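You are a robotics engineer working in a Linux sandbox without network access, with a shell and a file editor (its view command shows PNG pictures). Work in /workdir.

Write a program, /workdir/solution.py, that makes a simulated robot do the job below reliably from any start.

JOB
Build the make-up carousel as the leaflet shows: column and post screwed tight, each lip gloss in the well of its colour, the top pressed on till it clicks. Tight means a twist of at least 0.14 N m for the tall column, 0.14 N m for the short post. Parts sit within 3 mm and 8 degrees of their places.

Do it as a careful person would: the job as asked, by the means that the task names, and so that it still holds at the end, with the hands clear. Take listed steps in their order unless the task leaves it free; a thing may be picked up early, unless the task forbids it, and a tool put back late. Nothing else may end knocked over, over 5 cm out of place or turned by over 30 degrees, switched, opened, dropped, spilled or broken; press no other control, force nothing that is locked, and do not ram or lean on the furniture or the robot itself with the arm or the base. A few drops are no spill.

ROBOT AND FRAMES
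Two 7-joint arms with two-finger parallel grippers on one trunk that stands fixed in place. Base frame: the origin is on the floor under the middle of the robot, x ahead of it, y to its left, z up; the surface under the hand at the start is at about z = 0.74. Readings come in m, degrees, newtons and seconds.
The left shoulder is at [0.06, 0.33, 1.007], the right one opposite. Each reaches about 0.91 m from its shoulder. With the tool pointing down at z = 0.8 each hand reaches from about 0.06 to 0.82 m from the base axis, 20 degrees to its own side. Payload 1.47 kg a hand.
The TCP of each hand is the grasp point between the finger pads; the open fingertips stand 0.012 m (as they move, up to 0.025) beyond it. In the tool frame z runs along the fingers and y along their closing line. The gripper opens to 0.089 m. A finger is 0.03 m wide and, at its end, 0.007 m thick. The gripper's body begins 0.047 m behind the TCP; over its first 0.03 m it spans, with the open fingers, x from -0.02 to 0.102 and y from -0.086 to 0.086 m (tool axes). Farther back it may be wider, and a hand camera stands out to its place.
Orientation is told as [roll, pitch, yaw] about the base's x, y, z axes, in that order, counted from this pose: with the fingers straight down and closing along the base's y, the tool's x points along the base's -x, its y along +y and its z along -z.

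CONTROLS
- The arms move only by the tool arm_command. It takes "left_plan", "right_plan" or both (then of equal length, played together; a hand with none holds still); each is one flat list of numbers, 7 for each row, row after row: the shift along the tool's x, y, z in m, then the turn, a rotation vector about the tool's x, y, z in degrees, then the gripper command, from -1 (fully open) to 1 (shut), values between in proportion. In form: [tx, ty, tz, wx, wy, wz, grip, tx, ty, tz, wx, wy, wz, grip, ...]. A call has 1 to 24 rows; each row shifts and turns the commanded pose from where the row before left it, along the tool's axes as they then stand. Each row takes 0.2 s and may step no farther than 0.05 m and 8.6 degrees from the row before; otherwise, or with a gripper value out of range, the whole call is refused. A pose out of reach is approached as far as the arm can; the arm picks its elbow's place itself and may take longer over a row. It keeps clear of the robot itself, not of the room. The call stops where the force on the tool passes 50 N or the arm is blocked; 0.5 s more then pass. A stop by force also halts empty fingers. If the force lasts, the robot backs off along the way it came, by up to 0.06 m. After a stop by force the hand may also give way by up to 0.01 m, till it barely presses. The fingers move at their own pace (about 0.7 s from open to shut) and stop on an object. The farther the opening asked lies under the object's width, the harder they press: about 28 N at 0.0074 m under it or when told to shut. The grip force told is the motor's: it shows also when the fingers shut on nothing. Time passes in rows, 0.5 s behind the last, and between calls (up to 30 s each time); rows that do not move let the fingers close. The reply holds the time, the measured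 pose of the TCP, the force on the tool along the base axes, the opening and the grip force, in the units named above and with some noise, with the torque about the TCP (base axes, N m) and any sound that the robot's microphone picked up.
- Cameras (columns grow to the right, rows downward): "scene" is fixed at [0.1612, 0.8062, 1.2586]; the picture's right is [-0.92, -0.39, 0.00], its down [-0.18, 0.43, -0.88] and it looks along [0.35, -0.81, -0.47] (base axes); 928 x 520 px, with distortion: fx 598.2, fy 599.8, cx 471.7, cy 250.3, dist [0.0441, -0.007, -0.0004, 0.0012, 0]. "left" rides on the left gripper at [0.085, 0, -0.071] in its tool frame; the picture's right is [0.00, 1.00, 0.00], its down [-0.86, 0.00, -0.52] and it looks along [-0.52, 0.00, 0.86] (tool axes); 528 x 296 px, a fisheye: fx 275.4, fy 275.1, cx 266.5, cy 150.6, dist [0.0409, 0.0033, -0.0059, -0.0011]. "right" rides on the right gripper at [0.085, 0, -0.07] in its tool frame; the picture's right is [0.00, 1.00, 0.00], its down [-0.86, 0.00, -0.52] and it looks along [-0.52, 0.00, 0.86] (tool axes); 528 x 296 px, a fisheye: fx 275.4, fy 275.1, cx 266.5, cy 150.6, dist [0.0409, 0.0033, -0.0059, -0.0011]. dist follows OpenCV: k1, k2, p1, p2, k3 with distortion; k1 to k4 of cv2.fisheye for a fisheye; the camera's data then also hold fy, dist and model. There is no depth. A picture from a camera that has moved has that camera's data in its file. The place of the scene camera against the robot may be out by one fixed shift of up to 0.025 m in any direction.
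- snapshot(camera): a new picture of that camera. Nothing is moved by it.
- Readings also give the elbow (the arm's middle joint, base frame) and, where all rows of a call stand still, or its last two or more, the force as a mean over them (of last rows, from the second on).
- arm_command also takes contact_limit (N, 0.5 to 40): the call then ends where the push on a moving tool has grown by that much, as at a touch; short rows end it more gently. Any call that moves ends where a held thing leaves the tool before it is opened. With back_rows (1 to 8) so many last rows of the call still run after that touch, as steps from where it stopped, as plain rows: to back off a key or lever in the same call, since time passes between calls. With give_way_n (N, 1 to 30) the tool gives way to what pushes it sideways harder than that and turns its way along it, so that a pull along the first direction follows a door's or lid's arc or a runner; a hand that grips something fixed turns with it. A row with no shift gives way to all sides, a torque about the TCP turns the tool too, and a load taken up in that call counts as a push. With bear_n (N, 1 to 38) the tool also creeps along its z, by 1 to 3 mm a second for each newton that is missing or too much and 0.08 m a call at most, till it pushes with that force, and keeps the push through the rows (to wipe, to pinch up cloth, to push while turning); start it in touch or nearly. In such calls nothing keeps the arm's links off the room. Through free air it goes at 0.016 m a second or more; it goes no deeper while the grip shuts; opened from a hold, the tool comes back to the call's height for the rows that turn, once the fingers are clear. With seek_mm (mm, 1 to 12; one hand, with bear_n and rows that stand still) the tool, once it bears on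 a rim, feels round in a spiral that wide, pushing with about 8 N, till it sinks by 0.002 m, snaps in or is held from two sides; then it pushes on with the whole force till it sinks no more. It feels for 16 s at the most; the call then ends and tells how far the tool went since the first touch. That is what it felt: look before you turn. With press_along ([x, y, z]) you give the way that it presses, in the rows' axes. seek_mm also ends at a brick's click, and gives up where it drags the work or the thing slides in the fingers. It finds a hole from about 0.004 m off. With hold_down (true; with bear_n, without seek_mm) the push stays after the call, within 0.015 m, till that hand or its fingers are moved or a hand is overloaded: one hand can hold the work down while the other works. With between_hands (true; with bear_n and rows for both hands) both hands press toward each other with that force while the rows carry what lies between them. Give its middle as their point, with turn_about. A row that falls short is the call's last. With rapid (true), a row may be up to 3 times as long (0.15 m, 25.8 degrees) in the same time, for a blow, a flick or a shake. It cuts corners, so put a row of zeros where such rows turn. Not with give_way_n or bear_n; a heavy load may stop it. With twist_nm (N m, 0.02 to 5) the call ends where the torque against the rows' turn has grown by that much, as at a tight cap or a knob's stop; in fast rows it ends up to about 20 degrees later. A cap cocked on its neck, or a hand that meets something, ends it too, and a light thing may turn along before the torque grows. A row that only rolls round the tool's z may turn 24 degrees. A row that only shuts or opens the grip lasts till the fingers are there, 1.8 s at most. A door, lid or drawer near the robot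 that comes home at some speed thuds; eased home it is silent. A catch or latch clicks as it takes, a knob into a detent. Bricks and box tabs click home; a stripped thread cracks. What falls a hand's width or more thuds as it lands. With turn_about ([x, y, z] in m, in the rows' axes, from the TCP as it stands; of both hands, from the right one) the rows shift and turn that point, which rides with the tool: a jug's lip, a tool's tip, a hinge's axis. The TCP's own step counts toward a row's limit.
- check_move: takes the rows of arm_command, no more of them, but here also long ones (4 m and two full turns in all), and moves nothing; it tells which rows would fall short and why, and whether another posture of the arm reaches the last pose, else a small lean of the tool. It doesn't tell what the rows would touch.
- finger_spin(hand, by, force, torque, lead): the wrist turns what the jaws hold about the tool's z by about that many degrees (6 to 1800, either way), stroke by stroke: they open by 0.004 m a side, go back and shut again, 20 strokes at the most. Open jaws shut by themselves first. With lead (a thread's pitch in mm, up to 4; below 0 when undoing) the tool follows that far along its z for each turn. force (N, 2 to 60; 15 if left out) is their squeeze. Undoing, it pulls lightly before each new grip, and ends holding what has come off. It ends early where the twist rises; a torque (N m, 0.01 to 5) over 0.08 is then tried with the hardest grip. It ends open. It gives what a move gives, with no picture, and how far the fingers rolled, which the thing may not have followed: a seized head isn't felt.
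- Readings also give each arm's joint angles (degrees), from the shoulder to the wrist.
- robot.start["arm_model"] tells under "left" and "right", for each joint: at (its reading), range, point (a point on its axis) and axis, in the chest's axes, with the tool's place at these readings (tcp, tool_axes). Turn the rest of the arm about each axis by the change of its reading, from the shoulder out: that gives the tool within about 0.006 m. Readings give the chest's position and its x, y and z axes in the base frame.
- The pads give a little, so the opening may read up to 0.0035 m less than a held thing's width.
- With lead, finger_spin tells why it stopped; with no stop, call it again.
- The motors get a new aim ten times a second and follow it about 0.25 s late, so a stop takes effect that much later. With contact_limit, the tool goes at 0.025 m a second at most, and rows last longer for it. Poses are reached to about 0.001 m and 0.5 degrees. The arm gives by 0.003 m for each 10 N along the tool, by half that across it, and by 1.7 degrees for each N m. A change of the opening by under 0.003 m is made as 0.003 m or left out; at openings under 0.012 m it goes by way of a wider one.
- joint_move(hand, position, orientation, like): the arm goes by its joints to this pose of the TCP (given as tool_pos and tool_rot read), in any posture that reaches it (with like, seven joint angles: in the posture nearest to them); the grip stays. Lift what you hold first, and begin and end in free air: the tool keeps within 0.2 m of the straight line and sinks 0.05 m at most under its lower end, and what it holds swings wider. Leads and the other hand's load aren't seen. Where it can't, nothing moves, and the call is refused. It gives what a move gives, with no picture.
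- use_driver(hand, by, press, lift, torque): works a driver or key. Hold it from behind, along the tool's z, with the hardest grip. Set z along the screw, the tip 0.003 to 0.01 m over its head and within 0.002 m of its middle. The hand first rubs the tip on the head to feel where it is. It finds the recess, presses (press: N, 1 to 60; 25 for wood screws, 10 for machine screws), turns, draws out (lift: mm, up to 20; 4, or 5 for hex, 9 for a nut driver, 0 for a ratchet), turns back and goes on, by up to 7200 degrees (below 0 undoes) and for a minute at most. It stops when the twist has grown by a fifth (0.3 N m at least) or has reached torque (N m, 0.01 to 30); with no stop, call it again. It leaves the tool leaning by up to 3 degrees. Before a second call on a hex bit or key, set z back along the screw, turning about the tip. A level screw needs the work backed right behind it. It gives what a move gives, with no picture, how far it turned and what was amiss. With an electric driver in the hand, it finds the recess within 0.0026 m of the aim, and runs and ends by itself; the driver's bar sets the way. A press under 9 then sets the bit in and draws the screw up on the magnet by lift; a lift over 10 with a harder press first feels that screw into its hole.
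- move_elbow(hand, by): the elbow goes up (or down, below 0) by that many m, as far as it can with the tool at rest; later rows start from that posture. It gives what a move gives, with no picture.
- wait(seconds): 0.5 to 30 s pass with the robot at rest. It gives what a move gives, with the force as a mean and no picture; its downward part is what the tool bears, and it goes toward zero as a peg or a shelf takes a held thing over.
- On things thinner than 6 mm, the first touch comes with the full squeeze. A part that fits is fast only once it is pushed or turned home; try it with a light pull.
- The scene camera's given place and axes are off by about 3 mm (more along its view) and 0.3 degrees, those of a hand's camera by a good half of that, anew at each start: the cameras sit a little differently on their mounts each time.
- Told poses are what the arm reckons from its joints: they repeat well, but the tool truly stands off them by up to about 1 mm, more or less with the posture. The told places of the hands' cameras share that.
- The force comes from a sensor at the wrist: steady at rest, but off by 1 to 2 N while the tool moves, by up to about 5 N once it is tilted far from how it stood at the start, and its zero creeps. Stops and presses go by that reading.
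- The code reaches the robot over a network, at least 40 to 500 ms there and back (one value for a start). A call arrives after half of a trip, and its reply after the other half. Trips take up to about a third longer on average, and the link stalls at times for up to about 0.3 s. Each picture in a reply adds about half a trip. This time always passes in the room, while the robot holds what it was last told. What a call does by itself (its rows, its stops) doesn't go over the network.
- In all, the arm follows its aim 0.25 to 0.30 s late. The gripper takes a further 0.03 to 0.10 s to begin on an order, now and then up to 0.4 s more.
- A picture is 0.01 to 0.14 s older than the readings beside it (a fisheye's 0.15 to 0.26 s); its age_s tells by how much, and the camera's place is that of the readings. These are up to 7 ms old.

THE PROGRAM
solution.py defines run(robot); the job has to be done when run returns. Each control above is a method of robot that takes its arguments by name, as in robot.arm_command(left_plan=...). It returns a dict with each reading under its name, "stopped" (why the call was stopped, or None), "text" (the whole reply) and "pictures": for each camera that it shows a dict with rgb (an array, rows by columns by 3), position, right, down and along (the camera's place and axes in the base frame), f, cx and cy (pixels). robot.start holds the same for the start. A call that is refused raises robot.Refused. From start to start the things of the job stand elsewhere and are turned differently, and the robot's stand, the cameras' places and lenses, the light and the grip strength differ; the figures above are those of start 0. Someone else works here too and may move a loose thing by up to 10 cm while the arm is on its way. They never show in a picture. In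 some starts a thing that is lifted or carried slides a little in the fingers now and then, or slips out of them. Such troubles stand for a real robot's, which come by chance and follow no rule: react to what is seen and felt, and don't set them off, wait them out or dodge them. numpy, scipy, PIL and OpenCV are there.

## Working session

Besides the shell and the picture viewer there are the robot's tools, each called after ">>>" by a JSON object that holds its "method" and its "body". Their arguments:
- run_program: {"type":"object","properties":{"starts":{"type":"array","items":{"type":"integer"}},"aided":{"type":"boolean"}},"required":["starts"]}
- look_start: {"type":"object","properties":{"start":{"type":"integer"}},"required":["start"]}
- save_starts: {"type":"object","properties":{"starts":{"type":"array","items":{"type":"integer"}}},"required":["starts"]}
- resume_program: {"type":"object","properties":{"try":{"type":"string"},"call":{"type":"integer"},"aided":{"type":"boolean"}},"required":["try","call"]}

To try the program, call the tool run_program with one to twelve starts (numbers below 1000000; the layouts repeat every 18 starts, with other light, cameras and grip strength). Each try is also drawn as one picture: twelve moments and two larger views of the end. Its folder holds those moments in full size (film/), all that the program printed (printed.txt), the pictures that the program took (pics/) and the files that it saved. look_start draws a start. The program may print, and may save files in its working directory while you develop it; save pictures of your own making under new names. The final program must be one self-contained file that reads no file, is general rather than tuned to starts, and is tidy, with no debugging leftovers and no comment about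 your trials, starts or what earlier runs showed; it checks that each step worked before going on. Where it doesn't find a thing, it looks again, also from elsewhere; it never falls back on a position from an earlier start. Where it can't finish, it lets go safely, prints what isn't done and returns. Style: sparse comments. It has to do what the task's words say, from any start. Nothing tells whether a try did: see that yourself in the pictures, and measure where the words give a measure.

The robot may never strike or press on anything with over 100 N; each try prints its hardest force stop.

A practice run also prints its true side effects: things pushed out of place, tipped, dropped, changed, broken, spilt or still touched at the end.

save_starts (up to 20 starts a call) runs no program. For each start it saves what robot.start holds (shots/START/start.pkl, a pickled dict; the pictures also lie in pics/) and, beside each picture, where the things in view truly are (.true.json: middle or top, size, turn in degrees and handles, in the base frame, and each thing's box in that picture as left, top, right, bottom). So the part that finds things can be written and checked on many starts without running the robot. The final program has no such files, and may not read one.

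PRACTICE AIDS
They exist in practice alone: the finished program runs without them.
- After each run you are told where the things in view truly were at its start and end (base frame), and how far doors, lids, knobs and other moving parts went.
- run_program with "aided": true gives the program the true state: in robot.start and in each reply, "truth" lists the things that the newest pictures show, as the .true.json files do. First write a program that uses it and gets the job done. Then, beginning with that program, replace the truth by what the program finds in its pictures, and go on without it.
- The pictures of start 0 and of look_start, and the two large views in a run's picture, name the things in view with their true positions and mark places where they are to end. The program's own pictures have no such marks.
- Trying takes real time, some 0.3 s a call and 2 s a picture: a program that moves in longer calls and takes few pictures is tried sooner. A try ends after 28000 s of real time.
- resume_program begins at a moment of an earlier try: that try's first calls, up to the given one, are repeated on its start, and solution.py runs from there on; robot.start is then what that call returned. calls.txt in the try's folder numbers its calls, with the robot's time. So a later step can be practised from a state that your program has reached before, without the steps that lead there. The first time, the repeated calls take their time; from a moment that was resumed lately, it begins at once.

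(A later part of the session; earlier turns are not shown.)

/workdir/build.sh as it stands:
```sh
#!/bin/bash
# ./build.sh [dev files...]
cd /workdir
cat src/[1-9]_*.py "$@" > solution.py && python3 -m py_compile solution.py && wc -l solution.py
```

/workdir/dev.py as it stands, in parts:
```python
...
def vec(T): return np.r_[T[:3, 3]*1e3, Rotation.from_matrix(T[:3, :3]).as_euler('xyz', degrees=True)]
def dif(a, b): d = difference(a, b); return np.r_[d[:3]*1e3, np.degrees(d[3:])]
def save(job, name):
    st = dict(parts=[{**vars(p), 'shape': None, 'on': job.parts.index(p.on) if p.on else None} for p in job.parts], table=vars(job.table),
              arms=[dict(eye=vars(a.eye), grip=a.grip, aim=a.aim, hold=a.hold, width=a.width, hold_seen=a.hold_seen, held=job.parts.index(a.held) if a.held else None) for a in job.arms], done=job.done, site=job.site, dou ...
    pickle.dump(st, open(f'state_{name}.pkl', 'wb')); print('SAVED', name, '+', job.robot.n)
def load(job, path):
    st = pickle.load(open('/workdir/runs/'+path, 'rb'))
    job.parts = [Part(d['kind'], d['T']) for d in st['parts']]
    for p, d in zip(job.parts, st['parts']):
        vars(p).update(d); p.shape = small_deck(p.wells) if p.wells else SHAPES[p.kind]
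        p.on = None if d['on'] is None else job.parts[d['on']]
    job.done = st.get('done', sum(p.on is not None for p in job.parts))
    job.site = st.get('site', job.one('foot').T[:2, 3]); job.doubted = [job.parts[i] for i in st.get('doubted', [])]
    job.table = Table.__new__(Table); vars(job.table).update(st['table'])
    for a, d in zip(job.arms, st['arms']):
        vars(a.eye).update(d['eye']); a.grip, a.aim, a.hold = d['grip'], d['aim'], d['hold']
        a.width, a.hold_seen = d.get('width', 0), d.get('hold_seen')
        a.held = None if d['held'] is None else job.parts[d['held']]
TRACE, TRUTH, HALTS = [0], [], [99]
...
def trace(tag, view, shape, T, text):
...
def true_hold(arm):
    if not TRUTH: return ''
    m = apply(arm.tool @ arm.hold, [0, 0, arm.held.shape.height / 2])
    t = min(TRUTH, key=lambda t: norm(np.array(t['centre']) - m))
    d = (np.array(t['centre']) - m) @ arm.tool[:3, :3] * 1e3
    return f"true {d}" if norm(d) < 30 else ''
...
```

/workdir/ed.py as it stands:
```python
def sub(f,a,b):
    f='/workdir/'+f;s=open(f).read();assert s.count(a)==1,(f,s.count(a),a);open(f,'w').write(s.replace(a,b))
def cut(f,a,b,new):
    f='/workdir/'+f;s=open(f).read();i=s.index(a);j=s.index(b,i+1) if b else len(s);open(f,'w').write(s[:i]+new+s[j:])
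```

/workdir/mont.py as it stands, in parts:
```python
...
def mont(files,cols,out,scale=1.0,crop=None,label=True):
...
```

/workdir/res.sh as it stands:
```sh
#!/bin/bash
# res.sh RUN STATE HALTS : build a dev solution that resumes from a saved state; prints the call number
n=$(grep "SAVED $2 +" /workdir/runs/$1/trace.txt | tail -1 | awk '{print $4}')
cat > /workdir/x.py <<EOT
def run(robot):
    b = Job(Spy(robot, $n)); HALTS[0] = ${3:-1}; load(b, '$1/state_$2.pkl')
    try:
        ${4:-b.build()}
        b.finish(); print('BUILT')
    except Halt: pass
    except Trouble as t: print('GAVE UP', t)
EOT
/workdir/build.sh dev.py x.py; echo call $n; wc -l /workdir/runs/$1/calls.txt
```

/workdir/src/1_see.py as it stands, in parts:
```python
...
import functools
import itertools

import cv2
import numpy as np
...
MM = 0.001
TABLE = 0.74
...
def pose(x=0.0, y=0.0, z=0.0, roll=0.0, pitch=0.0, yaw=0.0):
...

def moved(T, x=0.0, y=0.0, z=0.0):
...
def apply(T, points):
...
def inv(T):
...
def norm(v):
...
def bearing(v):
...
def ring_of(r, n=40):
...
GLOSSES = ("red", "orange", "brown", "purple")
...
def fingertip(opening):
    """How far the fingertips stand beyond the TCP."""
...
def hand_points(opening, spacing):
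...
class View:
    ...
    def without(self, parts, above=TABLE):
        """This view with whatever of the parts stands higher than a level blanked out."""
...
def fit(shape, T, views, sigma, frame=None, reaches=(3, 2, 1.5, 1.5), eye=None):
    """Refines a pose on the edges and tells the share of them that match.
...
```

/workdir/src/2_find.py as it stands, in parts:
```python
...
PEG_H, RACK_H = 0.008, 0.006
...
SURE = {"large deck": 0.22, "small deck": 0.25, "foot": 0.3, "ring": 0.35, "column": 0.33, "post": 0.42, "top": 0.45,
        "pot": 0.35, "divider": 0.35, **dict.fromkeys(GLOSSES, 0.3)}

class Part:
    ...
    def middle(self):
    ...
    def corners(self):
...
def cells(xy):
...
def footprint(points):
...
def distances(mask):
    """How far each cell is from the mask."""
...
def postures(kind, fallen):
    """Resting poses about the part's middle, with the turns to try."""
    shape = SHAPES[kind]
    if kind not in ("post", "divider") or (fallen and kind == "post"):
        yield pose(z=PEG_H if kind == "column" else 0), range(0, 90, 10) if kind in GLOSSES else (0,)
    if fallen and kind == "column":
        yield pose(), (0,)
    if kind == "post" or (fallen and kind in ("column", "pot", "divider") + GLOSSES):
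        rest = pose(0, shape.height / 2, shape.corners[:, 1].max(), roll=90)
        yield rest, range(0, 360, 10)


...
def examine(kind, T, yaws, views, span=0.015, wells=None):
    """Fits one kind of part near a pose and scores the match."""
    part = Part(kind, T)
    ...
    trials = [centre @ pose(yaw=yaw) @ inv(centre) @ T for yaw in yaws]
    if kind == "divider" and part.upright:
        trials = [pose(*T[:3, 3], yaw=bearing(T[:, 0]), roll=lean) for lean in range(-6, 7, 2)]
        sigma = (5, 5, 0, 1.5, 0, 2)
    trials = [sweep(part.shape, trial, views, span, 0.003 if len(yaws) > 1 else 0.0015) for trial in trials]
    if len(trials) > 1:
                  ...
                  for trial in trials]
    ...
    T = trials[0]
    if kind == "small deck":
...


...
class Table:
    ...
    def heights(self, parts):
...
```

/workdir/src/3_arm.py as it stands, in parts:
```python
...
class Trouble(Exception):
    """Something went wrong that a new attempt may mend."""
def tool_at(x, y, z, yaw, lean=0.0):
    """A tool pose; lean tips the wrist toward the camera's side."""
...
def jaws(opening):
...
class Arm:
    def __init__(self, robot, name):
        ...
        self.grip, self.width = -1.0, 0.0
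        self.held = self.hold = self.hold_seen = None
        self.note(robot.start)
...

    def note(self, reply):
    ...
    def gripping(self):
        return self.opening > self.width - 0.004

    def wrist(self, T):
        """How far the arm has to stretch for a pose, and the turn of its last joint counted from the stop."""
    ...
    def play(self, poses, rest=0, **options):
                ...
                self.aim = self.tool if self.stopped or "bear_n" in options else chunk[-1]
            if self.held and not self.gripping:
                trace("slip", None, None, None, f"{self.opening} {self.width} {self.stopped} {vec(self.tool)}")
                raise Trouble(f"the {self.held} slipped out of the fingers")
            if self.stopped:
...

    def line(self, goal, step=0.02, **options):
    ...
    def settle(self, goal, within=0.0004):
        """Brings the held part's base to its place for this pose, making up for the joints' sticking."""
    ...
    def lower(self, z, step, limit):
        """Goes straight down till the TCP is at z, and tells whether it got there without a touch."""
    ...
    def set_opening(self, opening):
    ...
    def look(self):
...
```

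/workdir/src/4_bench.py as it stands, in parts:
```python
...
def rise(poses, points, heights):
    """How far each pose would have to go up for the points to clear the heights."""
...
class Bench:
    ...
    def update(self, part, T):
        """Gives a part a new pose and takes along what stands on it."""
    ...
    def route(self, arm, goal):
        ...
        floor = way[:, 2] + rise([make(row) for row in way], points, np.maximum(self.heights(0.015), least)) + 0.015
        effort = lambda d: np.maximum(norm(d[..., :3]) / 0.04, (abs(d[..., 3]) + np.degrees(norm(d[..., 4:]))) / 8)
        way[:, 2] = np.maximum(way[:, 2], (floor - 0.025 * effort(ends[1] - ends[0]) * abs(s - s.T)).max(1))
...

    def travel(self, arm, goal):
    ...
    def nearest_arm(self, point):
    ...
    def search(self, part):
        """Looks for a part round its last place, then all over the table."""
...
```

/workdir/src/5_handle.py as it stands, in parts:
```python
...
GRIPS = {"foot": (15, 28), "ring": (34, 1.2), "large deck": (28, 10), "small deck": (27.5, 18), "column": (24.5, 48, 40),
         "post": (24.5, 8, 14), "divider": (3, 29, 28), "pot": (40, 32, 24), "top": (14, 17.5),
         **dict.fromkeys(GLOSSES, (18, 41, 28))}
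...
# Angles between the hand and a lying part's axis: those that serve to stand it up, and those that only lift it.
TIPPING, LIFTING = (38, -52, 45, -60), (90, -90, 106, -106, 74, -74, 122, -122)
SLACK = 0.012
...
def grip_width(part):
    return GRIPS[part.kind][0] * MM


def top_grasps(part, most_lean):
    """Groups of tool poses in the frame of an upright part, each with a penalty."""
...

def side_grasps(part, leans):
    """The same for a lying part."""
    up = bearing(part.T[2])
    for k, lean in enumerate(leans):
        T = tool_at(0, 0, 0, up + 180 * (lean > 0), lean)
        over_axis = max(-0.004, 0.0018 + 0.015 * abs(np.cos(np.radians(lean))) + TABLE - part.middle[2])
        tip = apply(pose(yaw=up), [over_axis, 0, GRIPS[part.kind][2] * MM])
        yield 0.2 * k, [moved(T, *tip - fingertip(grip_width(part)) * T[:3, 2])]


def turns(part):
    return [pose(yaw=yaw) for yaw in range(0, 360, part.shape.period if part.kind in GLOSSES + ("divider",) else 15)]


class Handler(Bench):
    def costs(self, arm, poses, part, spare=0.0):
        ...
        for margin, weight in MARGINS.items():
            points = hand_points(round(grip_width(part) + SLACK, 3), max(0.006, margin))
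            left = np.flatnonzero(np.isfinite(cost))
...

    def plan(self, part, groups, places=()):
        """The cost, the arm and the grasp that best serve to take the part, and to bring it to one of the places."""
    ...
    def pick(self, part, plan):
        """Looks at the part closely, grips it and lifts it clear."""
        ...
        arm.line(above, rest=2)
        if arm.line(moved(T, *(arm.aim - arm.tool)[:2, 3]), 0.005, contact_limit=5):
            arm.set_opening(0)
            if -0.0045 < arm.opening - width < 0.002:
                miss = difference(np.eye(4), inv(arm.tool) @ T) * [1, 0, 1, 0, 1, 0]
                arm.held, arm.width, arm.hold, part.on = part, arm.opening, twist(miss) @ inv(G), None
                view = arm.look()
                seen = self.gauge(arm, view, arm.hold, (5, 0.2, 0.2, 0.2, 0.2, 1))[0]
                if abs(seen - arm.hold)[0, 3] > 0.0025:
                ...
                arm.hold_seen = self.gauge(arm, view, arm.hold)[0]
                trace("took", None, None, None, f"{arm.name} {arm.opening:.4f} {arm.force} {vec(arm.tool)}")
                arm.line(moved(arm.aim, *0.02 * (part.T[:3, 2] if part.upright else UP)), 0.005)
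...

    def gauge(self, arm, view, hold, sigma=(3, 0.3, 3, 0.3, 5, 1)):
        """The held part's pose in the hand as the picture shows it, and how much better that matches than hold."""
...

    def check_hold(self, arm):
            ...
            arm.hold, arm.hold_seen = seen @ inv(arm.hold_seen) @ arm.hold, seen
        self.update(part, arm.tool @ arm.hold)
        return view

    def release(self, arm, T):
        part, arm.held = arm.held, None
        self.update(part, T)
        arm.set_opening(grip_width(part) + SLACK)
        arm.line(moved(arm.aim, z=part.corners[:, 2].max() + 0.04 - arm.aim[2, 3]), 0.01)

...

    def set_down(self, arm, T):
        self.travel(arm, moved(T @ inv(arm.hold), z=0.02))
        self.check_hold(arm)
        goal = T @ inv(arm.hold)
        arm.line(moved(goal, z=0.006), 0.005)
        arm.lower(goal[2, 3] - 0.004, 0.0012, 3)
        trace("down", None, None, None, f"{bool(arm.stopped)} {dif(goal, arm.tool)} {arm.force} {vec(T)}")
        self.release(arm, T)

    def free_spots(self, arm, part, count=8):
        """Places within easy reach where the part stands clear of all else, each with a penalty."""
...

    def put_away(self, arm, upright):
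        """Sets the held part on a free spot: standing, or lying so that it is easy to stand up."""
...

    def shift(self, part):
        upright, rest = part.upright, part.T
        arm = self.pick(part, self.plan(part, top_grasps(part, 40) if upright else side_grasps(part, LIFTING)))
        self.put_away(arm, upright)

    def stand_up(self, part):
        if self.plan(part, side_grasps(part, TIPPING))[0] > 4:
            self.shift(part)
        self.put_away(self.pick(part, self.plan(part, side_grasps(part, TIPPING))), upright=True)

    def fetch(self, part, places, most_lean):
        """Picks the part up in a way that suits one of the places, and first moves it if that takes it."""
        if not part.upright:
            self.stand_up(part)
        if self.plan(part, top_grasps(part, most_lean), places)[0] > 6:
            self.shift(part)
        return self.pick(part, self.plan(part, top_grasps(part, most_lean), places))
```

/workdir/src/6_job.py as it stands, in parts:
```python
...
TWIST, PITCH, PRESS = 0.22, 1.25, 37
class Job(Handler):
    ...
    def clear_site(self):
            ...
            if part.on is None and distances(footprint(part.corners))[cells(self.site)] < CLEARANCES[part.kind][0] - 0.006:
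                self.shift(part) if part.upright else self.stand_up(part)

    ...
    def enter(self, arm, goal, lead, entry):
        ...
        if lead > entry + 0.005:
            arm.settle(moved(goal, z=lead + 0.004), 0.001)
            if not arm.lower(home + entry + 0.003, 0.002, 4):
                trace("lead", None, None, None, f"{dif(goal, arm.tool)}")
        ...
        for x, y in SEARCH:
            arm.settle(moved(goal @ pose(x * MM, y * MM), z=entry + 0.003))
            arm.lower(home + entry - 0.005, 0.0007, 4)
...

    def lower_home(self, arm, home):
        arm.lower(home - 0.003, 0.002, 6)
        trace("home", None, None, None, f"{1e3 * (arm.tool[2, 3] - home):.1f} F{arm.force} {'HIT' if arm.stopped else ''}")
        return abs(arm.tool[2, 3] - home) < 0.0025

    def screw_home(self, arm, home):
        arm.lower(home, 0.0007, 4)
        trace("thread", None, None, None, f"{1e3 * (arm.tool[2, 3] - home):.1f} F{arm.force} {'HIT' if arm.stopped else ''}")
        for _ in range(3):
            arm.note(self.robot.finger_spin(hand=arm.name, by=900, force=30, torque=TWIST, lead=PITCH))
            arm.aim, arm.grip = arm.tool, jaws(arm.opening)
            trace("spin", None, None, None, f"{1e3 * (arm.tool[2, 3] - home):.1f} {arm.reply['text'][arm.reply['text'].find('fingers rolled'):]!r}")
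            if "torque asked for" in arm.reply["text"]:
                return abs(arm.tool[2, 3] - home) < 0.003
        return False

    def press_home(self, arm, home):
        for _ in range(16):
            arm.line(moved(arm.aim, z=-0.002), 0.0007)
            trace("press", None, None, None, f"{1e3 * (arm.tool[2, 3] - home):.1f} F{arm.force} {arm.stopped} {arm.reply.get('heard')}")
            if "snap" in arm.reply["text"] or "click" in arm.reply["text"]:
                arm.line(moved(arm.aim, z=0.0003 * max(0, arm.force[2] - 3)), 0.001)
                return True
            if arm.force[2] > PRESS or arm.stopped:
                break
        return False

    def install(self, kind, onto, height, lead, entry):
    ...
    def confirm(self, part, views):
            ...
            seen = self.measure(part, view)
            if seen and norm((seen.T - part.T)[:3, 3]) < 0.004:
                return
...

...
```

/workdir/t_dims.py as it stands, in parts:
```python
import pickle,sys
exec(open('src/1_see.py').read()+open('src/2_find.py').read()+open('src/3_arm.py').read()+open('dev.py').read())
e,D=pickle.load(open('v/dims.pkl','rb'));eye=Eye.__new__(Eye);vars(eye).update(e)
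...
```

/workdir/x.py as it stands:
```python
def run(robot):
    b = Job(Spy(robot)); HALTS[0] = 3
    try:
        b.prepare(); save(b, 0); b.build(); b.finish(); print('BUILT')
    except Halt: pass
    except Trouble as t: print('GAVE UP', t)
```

```bash
cd /workdir && python3 - <<'E'
from ed import *
A='src/3_arm.py';B='src/4_bench.py';H='src/5_handle.py';J='src/6_job.py';F='src/2_find.py'
sub(A,'self.held = self.hold = self.hold_seen = None','self.held = self.hold = self.sag = None')
sub(A,'return self.opening > self.width - 0.004','return self.opening > self.width - 0.002')
sub(A,'if self.held and not self.gripping:','if self.held and (not self.gripping or "left the tool" in self.reply["text"]):')
sub(A,'''                raise Trouble(f"the {self.held} slipped out of the fingers")''','''                self.width = np.inf
                raise Trouble(f"the {self.held} slipped out of the fingers")''')

sub(H,'''"divider": (3, 29, 28)''','''"divider": (3, 29, 22)''')
sub(H,'TIPPING, LIFTING = (38, -52, 45, -60),','TIPPING, LIFTING = (38, -52),')
sub(H,'''    return GRIPS[part.kind][0] * MM
''','''    return (55 if part.kind == "divider" and not part.upright else GRIPS[part.kind][0]) * MM
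''')
cut(H,'def side_grasps','def turns','''def side_grasps(part, leans):
    """The same for a lying part; a divider is taken by its edges, with the fingers on the table."""
    up, gap = bearing(part.T[2]), -0.0005 if part.kind == "divider" else 0.0018
    for k, lean in enumerate(leans):
        T = tool_at(0, 0, 0, up + 180 * (lean > 0), lean)
        over_axis = max(-0.004, gap + 0.015 * abs(np.cos(np.radians(lean))) + TABLE - part.middle[2])
        tip = apply(pose(yaw=up), [over_axis, 0, GRIPS[part.kind][2] * MM])
        yield 0.2 * k, [moved(T, *tip - fingertip(grip_width(part)) * T[:3, 2])]


''')
sub(H,'''points = hand_points(round(grip_width(part) + SLACK, 3), max(0.006, margin))''','''points = hand_points(round((arm.width if arm.held else grip_width(part)) + SLACK, 3), max(0.006, margin))''')
cut(H,'''                view = arm.look()
                seen = self.gauge''','''                trace("took"''','''                arm.sag = self.gauge(arm, arm.look())
''')
cut(H,'    def gauge','    def release','''    def gauge(self, arm, view):
        """How far under its place in the fingers the picture shows the held part."""
        part, T = arm.held, arm.tool @ arm.hold
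        view = view.without([other for other in self.parts if other is not part], apply(T, part.shape.corners)[:, 2].min())
        seen, share = fit(part.shape, T, [view], (0.2, 0.2, 5, 0.2, 0.2, 1), reaches=(8, 5, 3, 2, 1.5))
        trace("gauge", view, part.shape, seen, f"{part} {share:.2f} {dif(seen, T)[2]:.1f} {true_hold(arm)} {arm.opening:.4f}")
        return T[2, 3] - seen[2, 3] if share > 0.3 else np.nan

    def check_hold(self, arm):
        """Takes a picture and allows for any sliding in the fingers."""
        view = arm.look()
        slide = self.gauge(arm, view) - arm.sag
        if 0.0018 < slide < 0.012:
            trace("SLID", None, None, None, f"{slide * 1e3:.1f}")
            arm.hold = inv(arm.tool) @ moved(arm.tool @ arm.hold, z=-slide)
        self.update(arm.held, arm.tool @ arm.hold)
        return view

''')
sub(H,'arm.set_opening(grip_width(part) + SLACK)\n        arm.line(moved(arm.aim, z=part','arm.set_opening(arm.width + SLACK)\n        arm.line(moved(arm.aim, z=part')
cut(H,'    def set_down','    def free_spots','''    def set_down(self, arm, T):
        goal = T @ inv(arm.hold)
        self.travel(arm, moved(goal, z=0.016))
        arm.lower(goal[2, 3] + 0.003, 0.003, 3) and arm.lower(goal[2, 3] - 0.006, 0.001, 2.5)
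        trace("down", None, None, None, f"{bool(arm.stopped)} {dif(goal, arm.tool)} {arm.force} {vec(T)}")
        self.release(arm, T)

''')
sub(H,'''        arm.lower(goal[2, 3] + 0.003, 0.003, 3) and arm.lower(goal[2, 3] - 0.006, 0.001, 2.5)
''','''        arm.lower(goal[2, 3] - 0.006, 0.001, 3)
''')
cut(H,'    def shift','    def fetch','''    def shift(self, part):
        upright = part.upright
        arm = self.pick(part, self.plan(part, top_grasps(part, 40) if upright else side_grasps(part, LIFTING)))
        self.put_away(arm, upright)

    def drag(self, part):
        """Draws a fallen part out of a tight spot with shut fingers."""
        arm, start = self.nearest_arm(part.middle), part.middle[:2]
        room = distances((self.heights(0.0025, part) > 0) | (self.table.top == 0))
        way = max(ring_of(0.05, 16), key=lambda way: sum(room[cells(start + k * way)] for k in (0.5, 1, 1.5)))
        poses = [tool_at(*start, part.corners[:, 2].max() + fingertip(0), yaw) for yaw in range(0, 360, 15)]
        lifts = rise(poses, hand_points(0.0, 0.006), self.heights(0.006, part))
        T = poses[np.argmin(np.maximum(lifts, 0) + [1e-5 * abs(arm.wrist(T)[1] - 180) for T in poses])]
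        arm.grip = 1.0
        self.travel(arm, moved(T, z=max(0.06, lifts.min() + 0.01)))
        arm.lower(T[2, 3] - 0.004, 0.003, 3)
        arm.line(moved(arm.aim, *way), 0.004, bear_n=3)
        trace("drag", None, None, None, f"{vec(T)} {vec(arm.tool)} {arm.force} {arm.stopped}")
        arm.line(moved(arm.aim, z=0.06))
        self.update(part, moved(part.T, *way))
        self.search(part)

    def stand_up(self, part):
        resting_on_something = self.heights(0.0025, part)[footprint(part.corners) > 0].any()
        if resting_on_something or self.plan(part, side_grasps(part, LIFTING))[1] is None:
            self.drag(part)
        if self.plan(part, side_grasps(part, TIPPING))[0] > 4:
            self.shift(part)
        self.put_away(self.pick(part, self.plan(part, side_grasps(part, TIPPING))), upright=True)

''')

sub(J,'''            arm.settle(moved(goal, z=lead + 0.004), 0.001)
            if not arm.lower(home + entry + 0.003, 0.002, 4):''','''            arm.settle(moved(goal, z=lead + 0.007), 0.001)
            if not arm.lower(home + entry + 0.006, 0.002, 4):''')
sub(J,'arm.settle(moved(goal @ pose(x * MM, y * MM), z=entry + 0.003))','arm.settle(moved(goal @ pose(x * MM, y * MM), z=entry + 0.006))')
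cut(J,'    def lower_home','    def press_home','''    def lower_home(self, arm, home):
        arm.lower(home - 0.007, 0.0015, 6)
        trace("home", None, None, None, f"{1e3 * (arm.tool[2, 3] - home):.1f} F{arm.force} {'HIT' if arm.stopped else ''}")
        return bool(arm.stopped) and arm.tool[2, 3] < home + 0.0045

    def spin(self, arm, by, **options):
        arm.note(self.robot.finger_spin(hand=arm.name, by=by, force=30, lead=np.sign(by) * PITCH, **options))
        arm.aim, arm.grip = arm.tool, jaws(arm.opening)
        trace("spin", None, None, None, f"{1e3 * arm.tool[2, 3]:.1f} {arm.reply['text'][arm.reply['text'].find('fingers rolled'):]!r}")
        return abs(float(re.search(r"fingers rolled: (\\S+)", arm.reply["text"])[1]))

    def screw_home(self, arm, home):
        """Screws the part in till it is tight, and out again if it gets tight too early or never."""
        arm.lower(home - 0.002, 0.0007, 4)
        trace("thread", None, None, None, f"{1e3 * (arm.tool[2, 3] - home):.1f} F{arm.force} {'HIT' if arm.stopped else ''}")
        turn = 0
        while turn < 2400:
            turn += max(90, self.spin(arm, 900, torque=TWIST))
            if "torque asked for" in arm.reply["text"]:
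                if turn > 1100:
                    return True
                break
        self.spin(arm, -min(turn + 180, 1800))
        arm.set_opening(0)
        return False

''')
sub('src/1_see.py','import itertools\n','import itertools\nimport re\n')
sub(J,'''            if seen and norm((seen.T - part.T)[:3, 3]) < 0.004:''','''            if seen and norm((seen.T - part.T)[:3, 3]) < 0.005:''')
sub(J,'''                self.check_hold(arm)
                self.put_away(arm, part.upright)''','''                self.update(part, arm.tool @ arm.hold)
                self.put_away(arm, part.upright)''')
sub(J,'''                self.shift(part) if part.upright else self.stand_up(part)''','''                (self.shift if part.upright else self.stand_up)(part)''')
sub(F,'''    if kind not in ("post", "divider") or (fallen and kind == "post"):
        yield pose(z=PEG_H if kind == "column" else 0), range(0, 90, 10) if kind in GLOSSES else (0,)
    if fallen and kind == "column":
        yield pose(), (0,)
''','''    turns = range(0, shape.period, 10) if kind in GLOSSES + ("divider",) else (0,)
    if kind in ("column", "divider"):
        yield pose(z=PEG_H if kind == "column" else RACK_H), turns
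    if fallen or kind not in ("column", "post"):
        yield pose(), turns
''')
cut(F,'''    if kind == "divider" and part.upright:
        trials = [pose''','''    trials = [sweep''','''    if kind == "divider" and part.upright and len(yaws) == 1:
        trials = [pose(*T[:3, 3], yaw=bearing(T[:, 0]), roll=lean) for lean in range(-6, 7, 2)]
        sigma = (5, 5, 0, 1.5, 0, 2)
''')
sub('dev.py',"hold_seen=a.hold_seen,","sag=a.sag,")
sub('dev.py',"a.width, a.hold_seen = d.get('width', 0), d.get('hold_seen')","a.width, a.sag = d.get('width', 0), d.get('sag', 0)")
sub('dev.py',"d = (np.array(t['centre']) - m) @ arm.tool[:3, :3] * 1e3","d = (np.array(t['centre']) - m) @ arm.tool[:3, :3] * 1e3")
E
grep -n "SAVED" runs/028_start8/trace.txt | tail -6; grep -n "SAVED" runs/028_start10/trace.txt | tail -9;  ./res.sh 028_start8 5 4
```

```text
49:SAVED 2 + 128
67:SAVED 3 + 175
78:SAVED 4 + 203
88:SAVED 5 + 223
100:SAVED trouble88 + 247
116:SAVED trouble102 + 292
29:SAVED 0 + 85
39:SAVED 1 + 110
50:SAVED 2 + 134
62:SAVED 3 + 158
74:SAVED trouble64 + 181
87:SAVED 4 + 212
97:SAVED 5 + 233
107:SAVED 6 + 253
110:SAVED trouble95 + 257
1486 solution.py
call 223
292 /workdir/runs/028_start8/calls.txt
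```

```bash
cd /workdir && grep -m2 " spin " runs/028_start8/trace.txt; grep -m2 finger_spin runs/028_start8/log.txt | cut -c1-400
```

```text
57 spin 1.9 'fingers rolled: 900.0\nstrokes: 6'
58 spin 0.3 'fingers rolled: 517.0\nstrokes: 5\nstopped: the twist at the wrist rose to the torque asked for'
170 finger_spin {'hand': 'right', 'by': 900, 'force': 30, 'torque': 0.22, 'lead': 1.25} 361.5 [0.5021, -0.0751, 0.8682] [0.3, -0.3, 134.5] [-0.2, -0.6, 0.0] [0.08, -0.04, -0.01] 0.0374 [21.6, 14.7, 8.7, 115.7, -2.6, 50.2, 77.3] fingers rolled: 900.0 strokes: 6
171 finger_spin {'hand': 'right', 'by': 900, 'force': 30, 'torque': 0.22, 'lead': 1.25} 408.3 [0.5028, -0.0764, 0.8666] [-0.2, -0.6, -167.6] [-0.2, -0.7, -0.2] [0.1, -0.05, -0.01] 0.0381 [17.3, 15.1, 13.1, 115.7, -3.9, 50.2, 20.1] fingers rolled: 517.0 strokes: 5 stopped: the twist at the wrist rose to the torque asked for
```

>>> {"method": "resume_program", "body": {"try": "028_start8", "call": 223, "aided": true}}

```text
start 8: the program ran to its end; ended at 770 s after 143 calls; force stops 0; side effects: none; picture: runs/029_start8/film.png
truly, at the start (base frame, m): carousel foot middle [0.546, -0.105, 0.773], turned -77.0 degrees; bearing ring middle [0.405, -0.081, 0.744], turned 84.0 degrees; bearing ring middle [0.704, -0.138, 0.744], turned -86.0 degrees; divider middle [0.428, 0.28, 0.768], turned -90.0 degrees; brush pot middle [0.701, -0.022, 0.763], turned -126.0 degrees; divider middle [0.461, 0.28, 0.768], turned -90.0 degrees; brush pot middle [0.701, -0.203, 0.763], turned -124.0 degrees; divider middle [0.5, 0.28, 0.768], turned -90.0 degrees; brush pot middle [0.433, 0.403, 0.763], turned 105.0 degrees; divider middle [0.536, 0.28, 0.768], turned -90.0 degrees; brush pot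 middle [0.374, 0.333, 0.763], turned 24.0 degrees; lip gloss middle [0.573, -0.468, 0.771], turned 111.0 degrees; lip gloss middle [0.719, -0.273, 0.771], turned 164.0 degrees; lip gloss middle [0.559, -0.541, 0.771], turned 160.0 degrees; lip gloss middle [0.393, -0.45, 0.771], turned -65.0 degrees; large deck middle [0.484, 0.11, 0.754], turned -83.0 degrees
truly, at the end (base frame, m): carousel foot middle [0.503, -0.076, 0.773], turned -52.0 degrees; bearing ring middle [0.704, -0.138, 0.744], turned -86.0 degrees; divider middle [0.454, -0.12, 0.791], turned -140.0 degrees; brush pot middle [0.701, -0.022, 0.763], turned -126.0 degrees; divider middle [0.553, -0.036, 0.791], turned 40.0 degrees; brush pot middle [0.701, -0.203, 0.763], turned -124.0 degrees; brush pot middle [0.433, 0.403, 0.763], turned 105.0 degrees; divider middle [0.563, 0.193, 0.741], turned -60.0 degrees; brush pot middle [0.374, 0.333, 0.763], turned 24.0 degrees; lip gloss middle [0.573, -0.468, 0.771], turned 111.0 degrees; lip gloss middle [0.719, -0.273, 0.771], turned 164.0 degrees; lip gloss middle [0.559, -0.541, 0.771], turned 160.0 degrees; lip gloss middle [0.393, -0.45, 0.771], turned -65.0 degrees; large deck middle [0.502, -0.077, 0.779], turned -50.0 degrees; small deck middle [0.568, -0.306, 0.754], turned 20.0 degrees; tall column middle [0.503, -0.076, 0.852], turned -61.0 degrees
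Trying again: the divider slipped out of the fingers.
Trying again: no grip on the divider.
Trying again: the divider didn't go home.
Trying again: the divider isn't where it should be.
Trying again: no grip on the divider.
```

```bash
cd /workdir && cat > tr.sh <<'E'
#!/bin/bash
sed 's/  */ /g;s/np.float[0-9]*//g;s/array//g;s/\[ /[/g' /workdir/runs/$1/trace.txt | cut -c1-${2:-170}
E
chmod +x tr.sh; ./tr.sh 029_start8; grep -n "0.05[0-9]* \[\|0.06[0-9]* \[" runs/029_start8/log.txt | head -8 | cut -c1-260
```

```text
1 sight divider 0.67 [-2.1 1.4 0. 0. 3.2 0.4]
2 gauge divider 0.83 0.2 true [0.1 -0.5 -0.1] 0.0028
3 took left 0.0028 [-0.7 0.1 0.6] [537.4 290.1 799.6 -176.6 -0.3 90.3]
4 slip 0.0 0.0028 stopped in row 8 (left hand): the held thing left the tool; the commanded pose is now the measured one [543. 158.6 864.7 -178.5 1.5 46.8]
Trying again: the divider slipped out of the fingers.
SAVED trouble4 + 236
5 search divider [((0.94), ([527.5, 179.5, 741.5, 90. , 0. , 98.5]))]
6 sight divider 0.69 [-2.1 1.1 0. 0. 3.1 0.5]
7 gauge divider 0.83 0.3 true [0.2 -0.4 0.2] 0.0028
8 took left 0.0028 [-0.5 -0.1 0.6] [500.9 290.6 798.3 -176.8 -0.1 90.6]
9 gauge divider 0.94 4.1 true [1.4 0.5 3.4] 0.0028
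10 SLID 3.8
11 sight large deck 0.83 [0.2 -0.1 0. -0. -0. -0.4]
12 try 0.0 0.0 at[-0.6 0.2] z7.0 F[-0.2 0.2 1. ] HIT
13 try 0.0 0.0 at[-0.3 0. ] z7.2 F[-0.1 -0.2 1.1] HIT
14 try 1.3 0.0 at[1.3 -0.4] z8.3 F[0.2 -0.4 1.5] HIT
15 try 0.7 1.1 at[0.6 0.5] z8.1 F[-0.1 0.2 1.3] HIT
16 try -0.6 1.1 at[-0.8 1. ] z6.5 F[-0.7 0.7 3. ] 
17 home 0.9 F[0.3 -0.5 1.2] HIT
18 sight divider 0.53 [-1.3 1.4 -0. 1.1 -1.3 -0.4]
SAVED 6 + 283
19 sight divider 0.74 [-3.1 -0.9 -0. -0. 0. 0.6]
20 gauge divider 0.69 0.1 true [1.3 0.1 -0.8] 0.0542
21 took left 0.0542 [1.1 0.4 3.4] [560.4 185.1 766.8 -179.9 38. 9.4]
22 down True [-0.6 -0.9 -2.3 0.2 -0.1 -0. ] [-0.1 -1.5 0.8] [545. 182.5 740. 0. 0. 120. ]
23 sight divider 0.41 [0.1 1.3 0.1 -4.5 7.7 -0.9]
24 nopick out of reach [4. 0.6 27.6 2.5 -4.1 0.3]
Trying again: no grip on the divider.
SAVED trouble24 + 309
25 unwind left [-10.1 -6.3 1. 102.2 0.1 84. -54.2]
26 sight divider 0.28 [0.2 0. 0.1 1.2 -1.7 0.7]
27 gauge divider 0.53 -0.1 true [0.8 -19.5 18.9] 0.0000
28 took left 0.0000 [0.3 -0.4 0.4] [556.4 177.7 793. 173.1 0.2 -60.1]
29 gauge divider 0.00 0.0 0.0000
30 sight large deck 0.89 [-0.7 -0.3 -0. 0. 0. -0.6]
31 try 0.0 0.0 at[0.2 -0.3] z4.9 F[0.4 -0.5 0.5] 
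32 home -6.8 F[0.4 -0.6 0.5] 
Trying again: the divider didn't go home.
SAVED trouble32 + 336
33 down False [0.5 -0.2 -6.3 -0.1 -0.1 0. ] [0.3 -0.6 0.6] [412.5 95. 740. 0. 0. -90. ]
34 sight divider 0.00 [-7.5 -9. 0. 0. 6. 0. ]
Trying again: the divider isn't where it should be.
SAVED trouble34 + 348
35 unwind left [-10.5 -6.1 1.5 101.9 0. 84.2 -54.2]
36 search divider [((0.91), ([583.5, 204.4, 741.5, 90. , -0. , -60.4])), ((0.33), ([558.4, 163.4, 740. , 0. , -0. , 119.2]))]
37 sight divider 1.00 [-1.4 -0.7 -0. 0. -0. 0.5]
38 nopick stopped in row 13 (left hand): the force on the tool changed by as much as was asked; the commanded pose now lies on the row's line, as far along as the tool go
Trying again: no grip on the divider.
SAVED trouble38 + 366
65:288 arm_command {'left_plan': 4} 600.3 [0.5587, 0.1839, 0.8242] [-0.1, -37.9, -170.7] [1.2, 0.3, -1.1] [-0.06, 0.24, -0.02] 0.0655 [9.0, 50.2, 2.4, 67.6, 10.6, 98.1, 18.5]
66:289 arm_command {'left_plan': 12, 'contact_limit': 5} 603.4 [0.5596, 0.1844, 0.765] [0.0, -37.9, -170.8] [1.1, 0.0, -0.3] [-0.05, 0.17, -0.03] 0.0655 [9.1, 55.5, 2.3, 68.2, 10.4, 92.3, 17.3]
67:290 arm_command {'left_plan': 1} 605.2 [0.56, 0.1847, 0.7671] [0.1, -38.1, -170.7] [1.1, 0.4, 3.4] [0.02, 0.21, -0.08] 0.0542 [9.0, 55.6, 2.3, 67.8, 10.5, 92.8, 17.3]
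69:292 arm_command {'left_plan': 5} 607.2 [0.5591, 0.1847, 0.785] [0.1, -38.2, -170.8] [1.0, 0.0, -1.4] [-0.03, 0.22, -0.05] 0.0542 [8.9, 53.7, 2.4, 68.1, 10.5, 94.4, 17.6]
70:293 arm_command {'left_plan': 2} 608.3 [0.5593, 0.1845, 0.8245] [0.1, -38.2, -170.7] [0.9, 0.2, -1.1] [-0.04, 0.19, -0.04] 0.0542 [8.7, 50.6, 2.6, 66.9, 10.6, 98.6, 18.5]
71:294 arm_command {'left_plan': 18} 612.8 [0.5218, 0.1696, 0.7918] [-0.1, 52.1, -150.1] [-0.4, -1.5, 0.2] [0.14, -0.03, 0.14] 0.0542 [62.2, 22.0, -30.2, 134.6, -88.7, 35.5, 146.2]
72:295 arm_command {'left_plan': 22, 'contact_limit': 3} 617.6 [0.5222, 0.1688, 0.7738] [-0.1, 52.1, -150.1] [-0.1, -1.5, 0.8] [0.13, -0.03, 0.15] 0.0542 [63.4, 25.9, -31.3, 133.4, -89.9, 33.7, 149.7] stopped in row 21 (left hand): the force on the tool change
73:296 arm_command {'left_plan': 1} 618.8 [0.5222, 0.1688, 0.7738] [-0.1, 52.1, -150.1] [-0.3, -1.5, 0.2] [0.15, -0.03, 0.16] 0.0655 [63.4, 25.9, -31.4, 133.4, -89.9, 33.7, 149.7]
```

```bash
cd /workdir && python3 - <<'E'
from mont import mont
import glob
d='runs/029_start8/'
fs=[glob.glob(d+f'o{n:03d}_*')[0] for n in (19,20,23,26)]
mont(fs,2,'v/a.png',.75)
E
tail -4 runs/029_start8/log.txt | cut -c1-250; grep "^38" runs/029_start8/trace.txt | cut -c170-
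```

```text
363 snapshot {'camera': 'left'}
364 arm_command {'left_plan': 4} 764.5 [0.5484, 0.1844, 0.8245] [0.0, 52.1, -150.0] [-0.2, -1.4, 0.1] [0.15, -0.04, 0.14] 0.0655 [8.4, 16.8, 22.0, 133.3, -95.0, 48.2, 138.7]
365 arm_command {'left_plan': 13, 'contact_limit': 5} 768.2 [0.5481, 0.1835, 0.7641] [0.0, 52.1, -150.0] [0.0, -1.7, 0.7] [0.15, -0.03, 0.15] 0.0655 [10.3, 27.2, 20.3, 130.6, -103.0, 51.5, 147.6] stopped in row 13 (left hand): the force on the tool c
366 arm_command {'left_plan': 4} 769.7 [0.5484, 0.1845, 0.8248] [0.0, 52.1, -150.0] [-0.4, -1.3, 0.0] [0.15, -0.06, 0.13] 0.0655 [8.6, 16.8, 21.7, 133.3, -95.1, 48.0, 138.8]
ot [-0.3 -0.6 -0.5  0.1 -0.1 -0.1]
```

View /workdir/v/a.png

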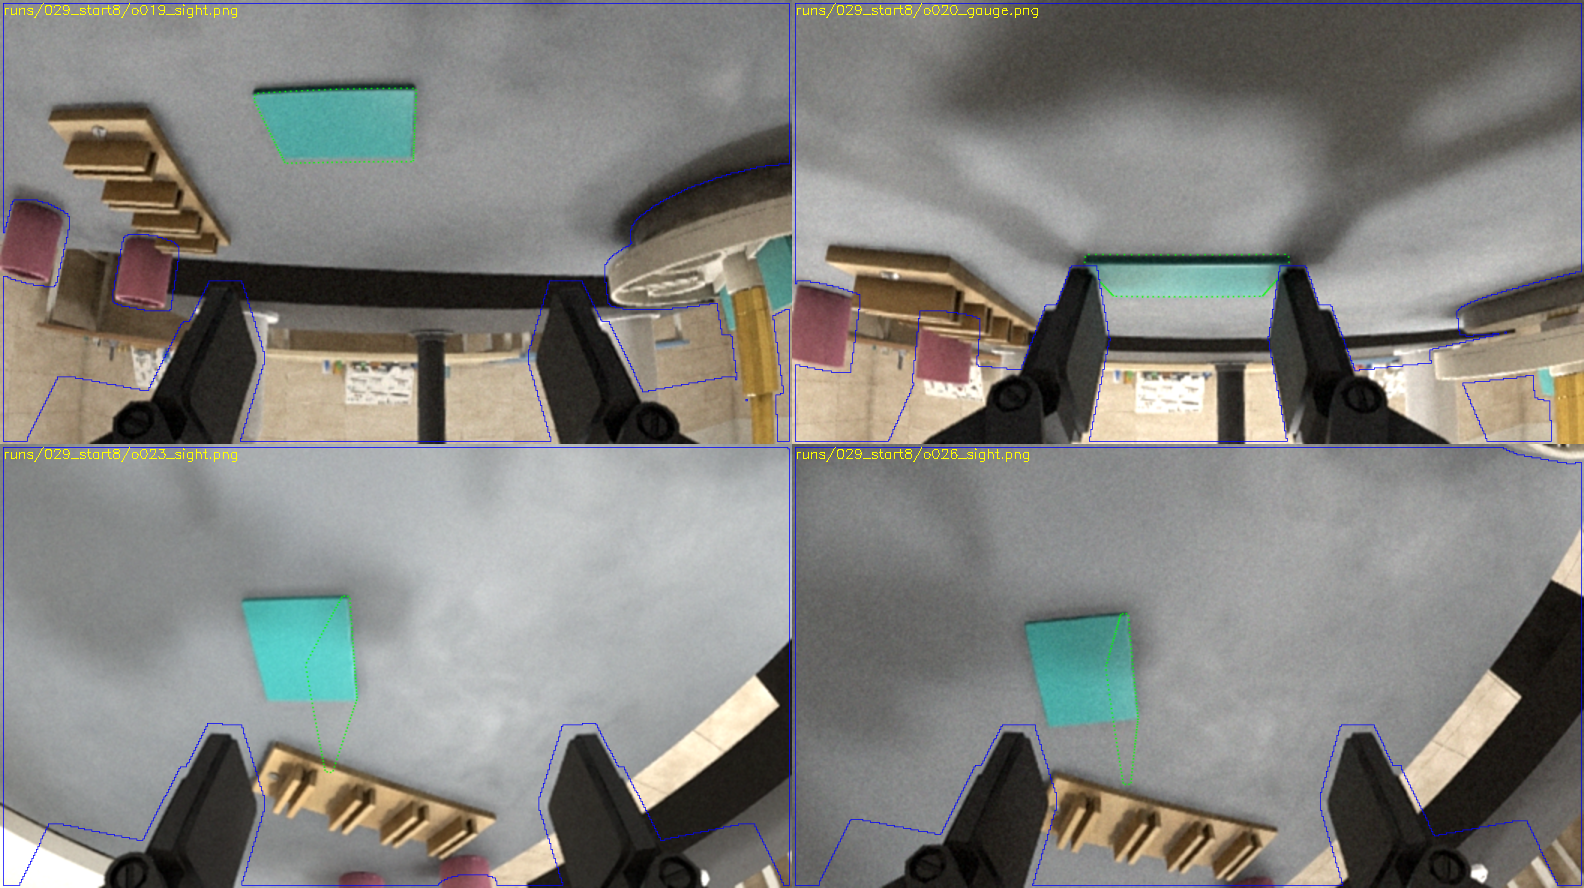

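```bash
cd /workdir && python3 - <<'E'
from ed import *
H='src/5_handle.py'
sub(H,'-0.0005 if part.kind == "divider" else 0.0018','0.0007 if part.kind == "divider" else 0.0018')
sub(H,'''        if arm.line(moved(T, *(arm.aim - arm.tool)[:2, 3]), 0.005, contact_limit=5):
''','''        arm.line(moved(T, *(arm.aim - arm.tool)[:2, 3]), 0.005, contact_limit=5)
        if abs(arm.tool - T)[2, 3] < 0.0025:
''')
sub(H,'if -0.0045 < arm.opening - width < 0.002:','if max(0.0015, width - 0.0045) < arm.opening < width + 0.002:')
sub('src/2_find.py','"divider": 0.35,','"divider": 0.5,')
E
cat >> dev.py <<'E'
def inhand(b, arm, tag):
    v = arm.look(); p = arm.held
    T, sh = fit(p.shape, arm.tool @ arm.hold, [v], (3, .5, 3, .3, 8, 1), frame=arm.tool, reaches=(8, 6, 4, 3, 2, 1.5))
    trace('inhand', v, p.shape, T, f"{tag} {sh:.2f} {dif(arm.hold, inv(arm.tool) @ T)} world {vec(T)} F{arm.force}")
E
./res.sh 029_start8 6 0 'p=[p for p in b.every("divider") if p.on is None][0]
        arm=b.pick(p,b.plan(p,side_grasps(p,(-52,)))); inhand(b,arm,"lifted")
        T=pose(.545,.1825,TABLE,yaw=120); goal=T@inv(arm.hold)
        b.travel(arm,moved(goal,z=.016)); inhand(b,arm,"tipped")
        arm.line(moved(goal,z=.002),.002); inhand(b,arm,"near")
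        for k in range(5):
            arm.line(moved(arm.aim,z=-.001),.001,rest=2); inhand(b,arm,f"down {dif(goal,arm.tool)[2]:.1f}")
            if arm.force[2]>2: break
        arm.held=None; arm.set_opening(.067); arm.held=p; inhand(b,arm,"open"); arm.held=None
        raise Halt'
```

```text
1500 solution.py
call 283
366 /workdir/runs/029_start8/calls.txt
```

>>> {"method": "resume_program", "body": {"try": "029_start8", "call": 283}}

```text
start 8: the program ran to its end; ended at 609 s after 10 calls; force stops 1, the hardest at 81 N; side effects: none; picture: runs/030_start8/film.png
truly, at the start (base frame, m): carousel foot middle [0.546, -0.105, 0.773], turned -77.0 degrees; bearing ring middle [0.405, -0.081, 0.744], turned 84.0 degrees; bearing ring middle [0.704, -0.138, 0.744], turned -86.0 degrees; divider middle [0.428, 0.28, 0.768], turned -90.0 degrees; brush pot middle [0.701, -0.022, 0.763], turned -126.0 degrees; divider middle [0.461, 0.28, 0.768], turned -90.0 degrees; brush pot middle [0.701, -0.203, 0.763], turned -124.0 degrees; divider middle [0.5, 0.28, 0.768], turned -90.0 degrees; brush pot middle [0.433, 0.403, 0.763], turned 105.0 degrees; divider middle [0.536, 0.28, 0.768], turned -90.0 degrees; brush pot middle [0.374, 0.333, 0.763], turned 24.0 degrees; lip gloss middle [0.573, -0.468, 0.771], turned 111.0 degrees; lip gloss middle [0.719, -0.273, 0.771], turned 164.0 degrees; lip gloss middle [0.559, -0.541, 0.771], turned 160.0 degrees; lip gloss middle [0.393, -0.45, 0.771], turned -65.0 degrees; large deck middle [0.484, 0.11, 0.754], turned -83.0 degrees
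truly, at the end (base frame, m): carousel foot middle [0.509, -0.083, 0.773], turned -44.0 degrees; divider middle [0.465, -0.131, 0.791], turned -131.0 degrees; brush pot middle [0.701, -0.022, 0.763], turned -126.0 degrees; divider middle [0.551, -0.035, 0.791], turned 49.0 degrees; brush pot middle [0.701, -0.203, 0.763], turned -124.0 degrees; divider middle [0.5, 0.28, 0.768], turned -90.0 degrees; brush pot middle [0.433, 0.403, 0.763], turned 105.0 degrees; divider middle [0.537, 0.059, 0.767], turned -74.0 degrees; brush pot middle [0.374, 0.333, 0.763], turned 24.0 degrees; lip gloss middle [0.573, -0.468, 0.771], turned 111.0 degrees; lip gloss middle [0.719, -0.273, 0.771], turned 164.0 degrees; lip gloss middle [0.559, -0.541, 0.771], turned 160.0 degrees; lip gloss middle [0.393, -0.45, 0.771], turned -65.0 degrees; large deck middle [0.509, -0.083, 0.779], turned -41.0 degrees; small deck middle [0.568, -0.306, 0.754], turned 20.0 degrees; tall column middle [0.509, -0.083, 0.852], turned -53.0 degrees
GAVE UP the divider isn't where it should be
```

```bash
cd /workdir && ./tr.sh 030_start8
```

```text
1 blocked stopped in row 10 (left hand): the force on the tool passed its limit at 81 N (the readings are from after the stop); the commanded pose is now the measured one
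2 unwind left [-11.4 -6.1 2.2 101.8 0. 84.3 -54.3]
3 sight divider 0.00 [-12.2 -7.4 0. 0. 0. -12. ]
GAVE UP the divider isn't where it should be
```

```bash
cd /workdir
python3 - <<'E'
from ed import *
sub('dev.py',"        a.held = None if d['held']","        assert not hasattr(job.robot, 'r') or norm((a.aim - a.tool)[:3, 3]) < .004, 'replay differs'\n        a.held = None if d['held']")
sub('src/4_bench.py','norm(d[..., :3]) / 0.04,','norm(d[..., :3] * [1, 1, 1.5]) / 0.032,')
E
./res.sh 028_start8 5 0 'try: b.install(*STEPS[5])
        except Trouble as t: print(t); b.recover()
        p=[p for p in b.every("divider") if not p.upright][0]
        arm=b.pick(p,b.plan(p,side_grasps(p,(-52,)))); inhand(b,arm,"lifted")
        T=pose(.545,.1825,TABLE,yaw=120); goal=T@inv(arm.hold)
        b.travel(arm,moved(goal,z=.016)); inhand(b,arm,"tipped")
        arm.line(moved(goal,z=.002),.002); inhand(b,arm,"near")
        for k in range(5):
            arm.line(moved(arm.aim,z=-.001),.001,rest=2); inhand(b,arm,f"down {dif(goal,arm.tool)[2]:.1f}")
            if arm.force[2]>2: break
        arm.held=None; arm.set_opening(.067); arm.held=p; inhand(b,arm,"open"); arm.held=None
        raise Halt'
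```

```text
1503 solution.py
call 223
292 /workdir/runs/028_start8/calls.txt
```

>>> {"method": "resume_program", "body": {"try": "028_start8", "call": 223}}

```text
start 8: the program crashed; ended at 529 s after 25 calls; force stops 0; side effects: none; picture: runs/031_start8/film.png
truly, at the start (base frame, m): carousel foot middle [0.546, -0.105, 0.773], turned -77.0 degrees; bearing ring middle [0.405, -0.081, 0.744], turned 84.0 degrees; bearing ring middle [0.704, -0.138, 0.744], turned -86.0 degrees; divider middle [0.428, 0.28, 0.768], turned -90.0 degrees; brush pot middle [0.701, -0.022, 0.763], turned -126.0 degrees; divider middle [0.461, 0.28, 0.768], turned -90.0 degrees; brush pot middle [0.701, -0.203, 0.763], turned -124.0 degrees; divider middle [0.5, 0.28, 0.768], turned -90.0 degrees; brush pot middle [0.433, 0.403, 0.763], turned 105.0 degrees; divider middle [0.536, 0.28, 0.768], turned -90.0 degrees; brush pot middle [0.374, 0.333, 0.763], turned 24.0 degrees; lip gloss middle [0.573, -0.468, 0.771], turned 111.0 degrees; lip gloss middle [0.719, -0.273, 0.771], turned 164.0 degrees; lip gloss middle [0.559, -0.541, 0.771], turned 160.0 degrees; lip gloss middle [0.393, -0.45, 0.771], turned -65.0 degrees; large deck middle [0.484, 0.11, 0.754], turned -83.0 degrees
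truly, at the end (base frame, m): carousel foot middle [0.503, -0.076, 0.773], turned -52.0 degrees; bearing ring middle [0.704, -0.138, 0.744], turned -86.0 degrees; divider middle [0.455, -0.12, 0.791], turned -139.0 degrees; brush pot middle [0.701, -0.022, 0.763], turned -126.0 degrees; divider middle [0.553, -0.036, 0.791], turned 41.0 degrees; brush pot middle [0.701, -0.203, 0.763], turned -124.0 degrees; divider middle [0.5, 0.28, 0.768], turned -90.0 degrees; brush pot middle [0.433, 0.403, 0.763], turned 105.0 degrees; divider middle [0.545, -0.125, 0.791], turned 131.0 degrees; brush pot middle [0.374, 0.333, 0.763], turned 24.0 degrees; lip gloss middle [0.573, -0.468, 0.771], turned 111.0 degrees; lip gloss middle [0.719, -0.273, 0.771], turned 164.0 degrees; lip gloss middle [0.559, -0.541, 0.771], turned 160.0 degrees; lip gloss middle [0.393, -0.45, 0.771], turned -65.0 degrees; large deck middle [0.503, -0.076, 0.779], turned -49.0 degrees; small deck middle [0.568, -0.306, 0.754], turned 20.0 degrees
Traceback (most recent call last):
  File "solution.py", line 1491, in run
    p=[p for p in b.every("divider") if not p.upright][0]
      ~~~~~~~~~~~~~~~~~~~~~~~~~~~~~~~~~~~~~~~~~~~~~~~~^^^
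IndexError: list index out of range
```

```bash
cd /workdir && ./tr.sh 031_start8
```

```text
1 sight divider 0.68 [-2. 1.1 0. 0. 3.1 0.4]
2 gauge divider 0.94 0.3 0.0028
3 took left 0.0028 [0.2 -0.2 0.3] [536.7 289.1 799.6 -176.8 -0.4 90.1]
4 gauge divider 0.97 7.7 0.0028
5 SLID 7.4
6 sight large deck 0.81 [0.4 -0.6 0. -0. -0. -0.4]
7 try 0.0 0.0 at[-0.3 -0.1] z4.0 F[0. -0.3 0.3] 
8 home 1.6 F[0.1 -0.1 1.1] HIT
9 sight divider 0.51 [0.5 1.5 0. 0.8 -0.9 -0.2]
```

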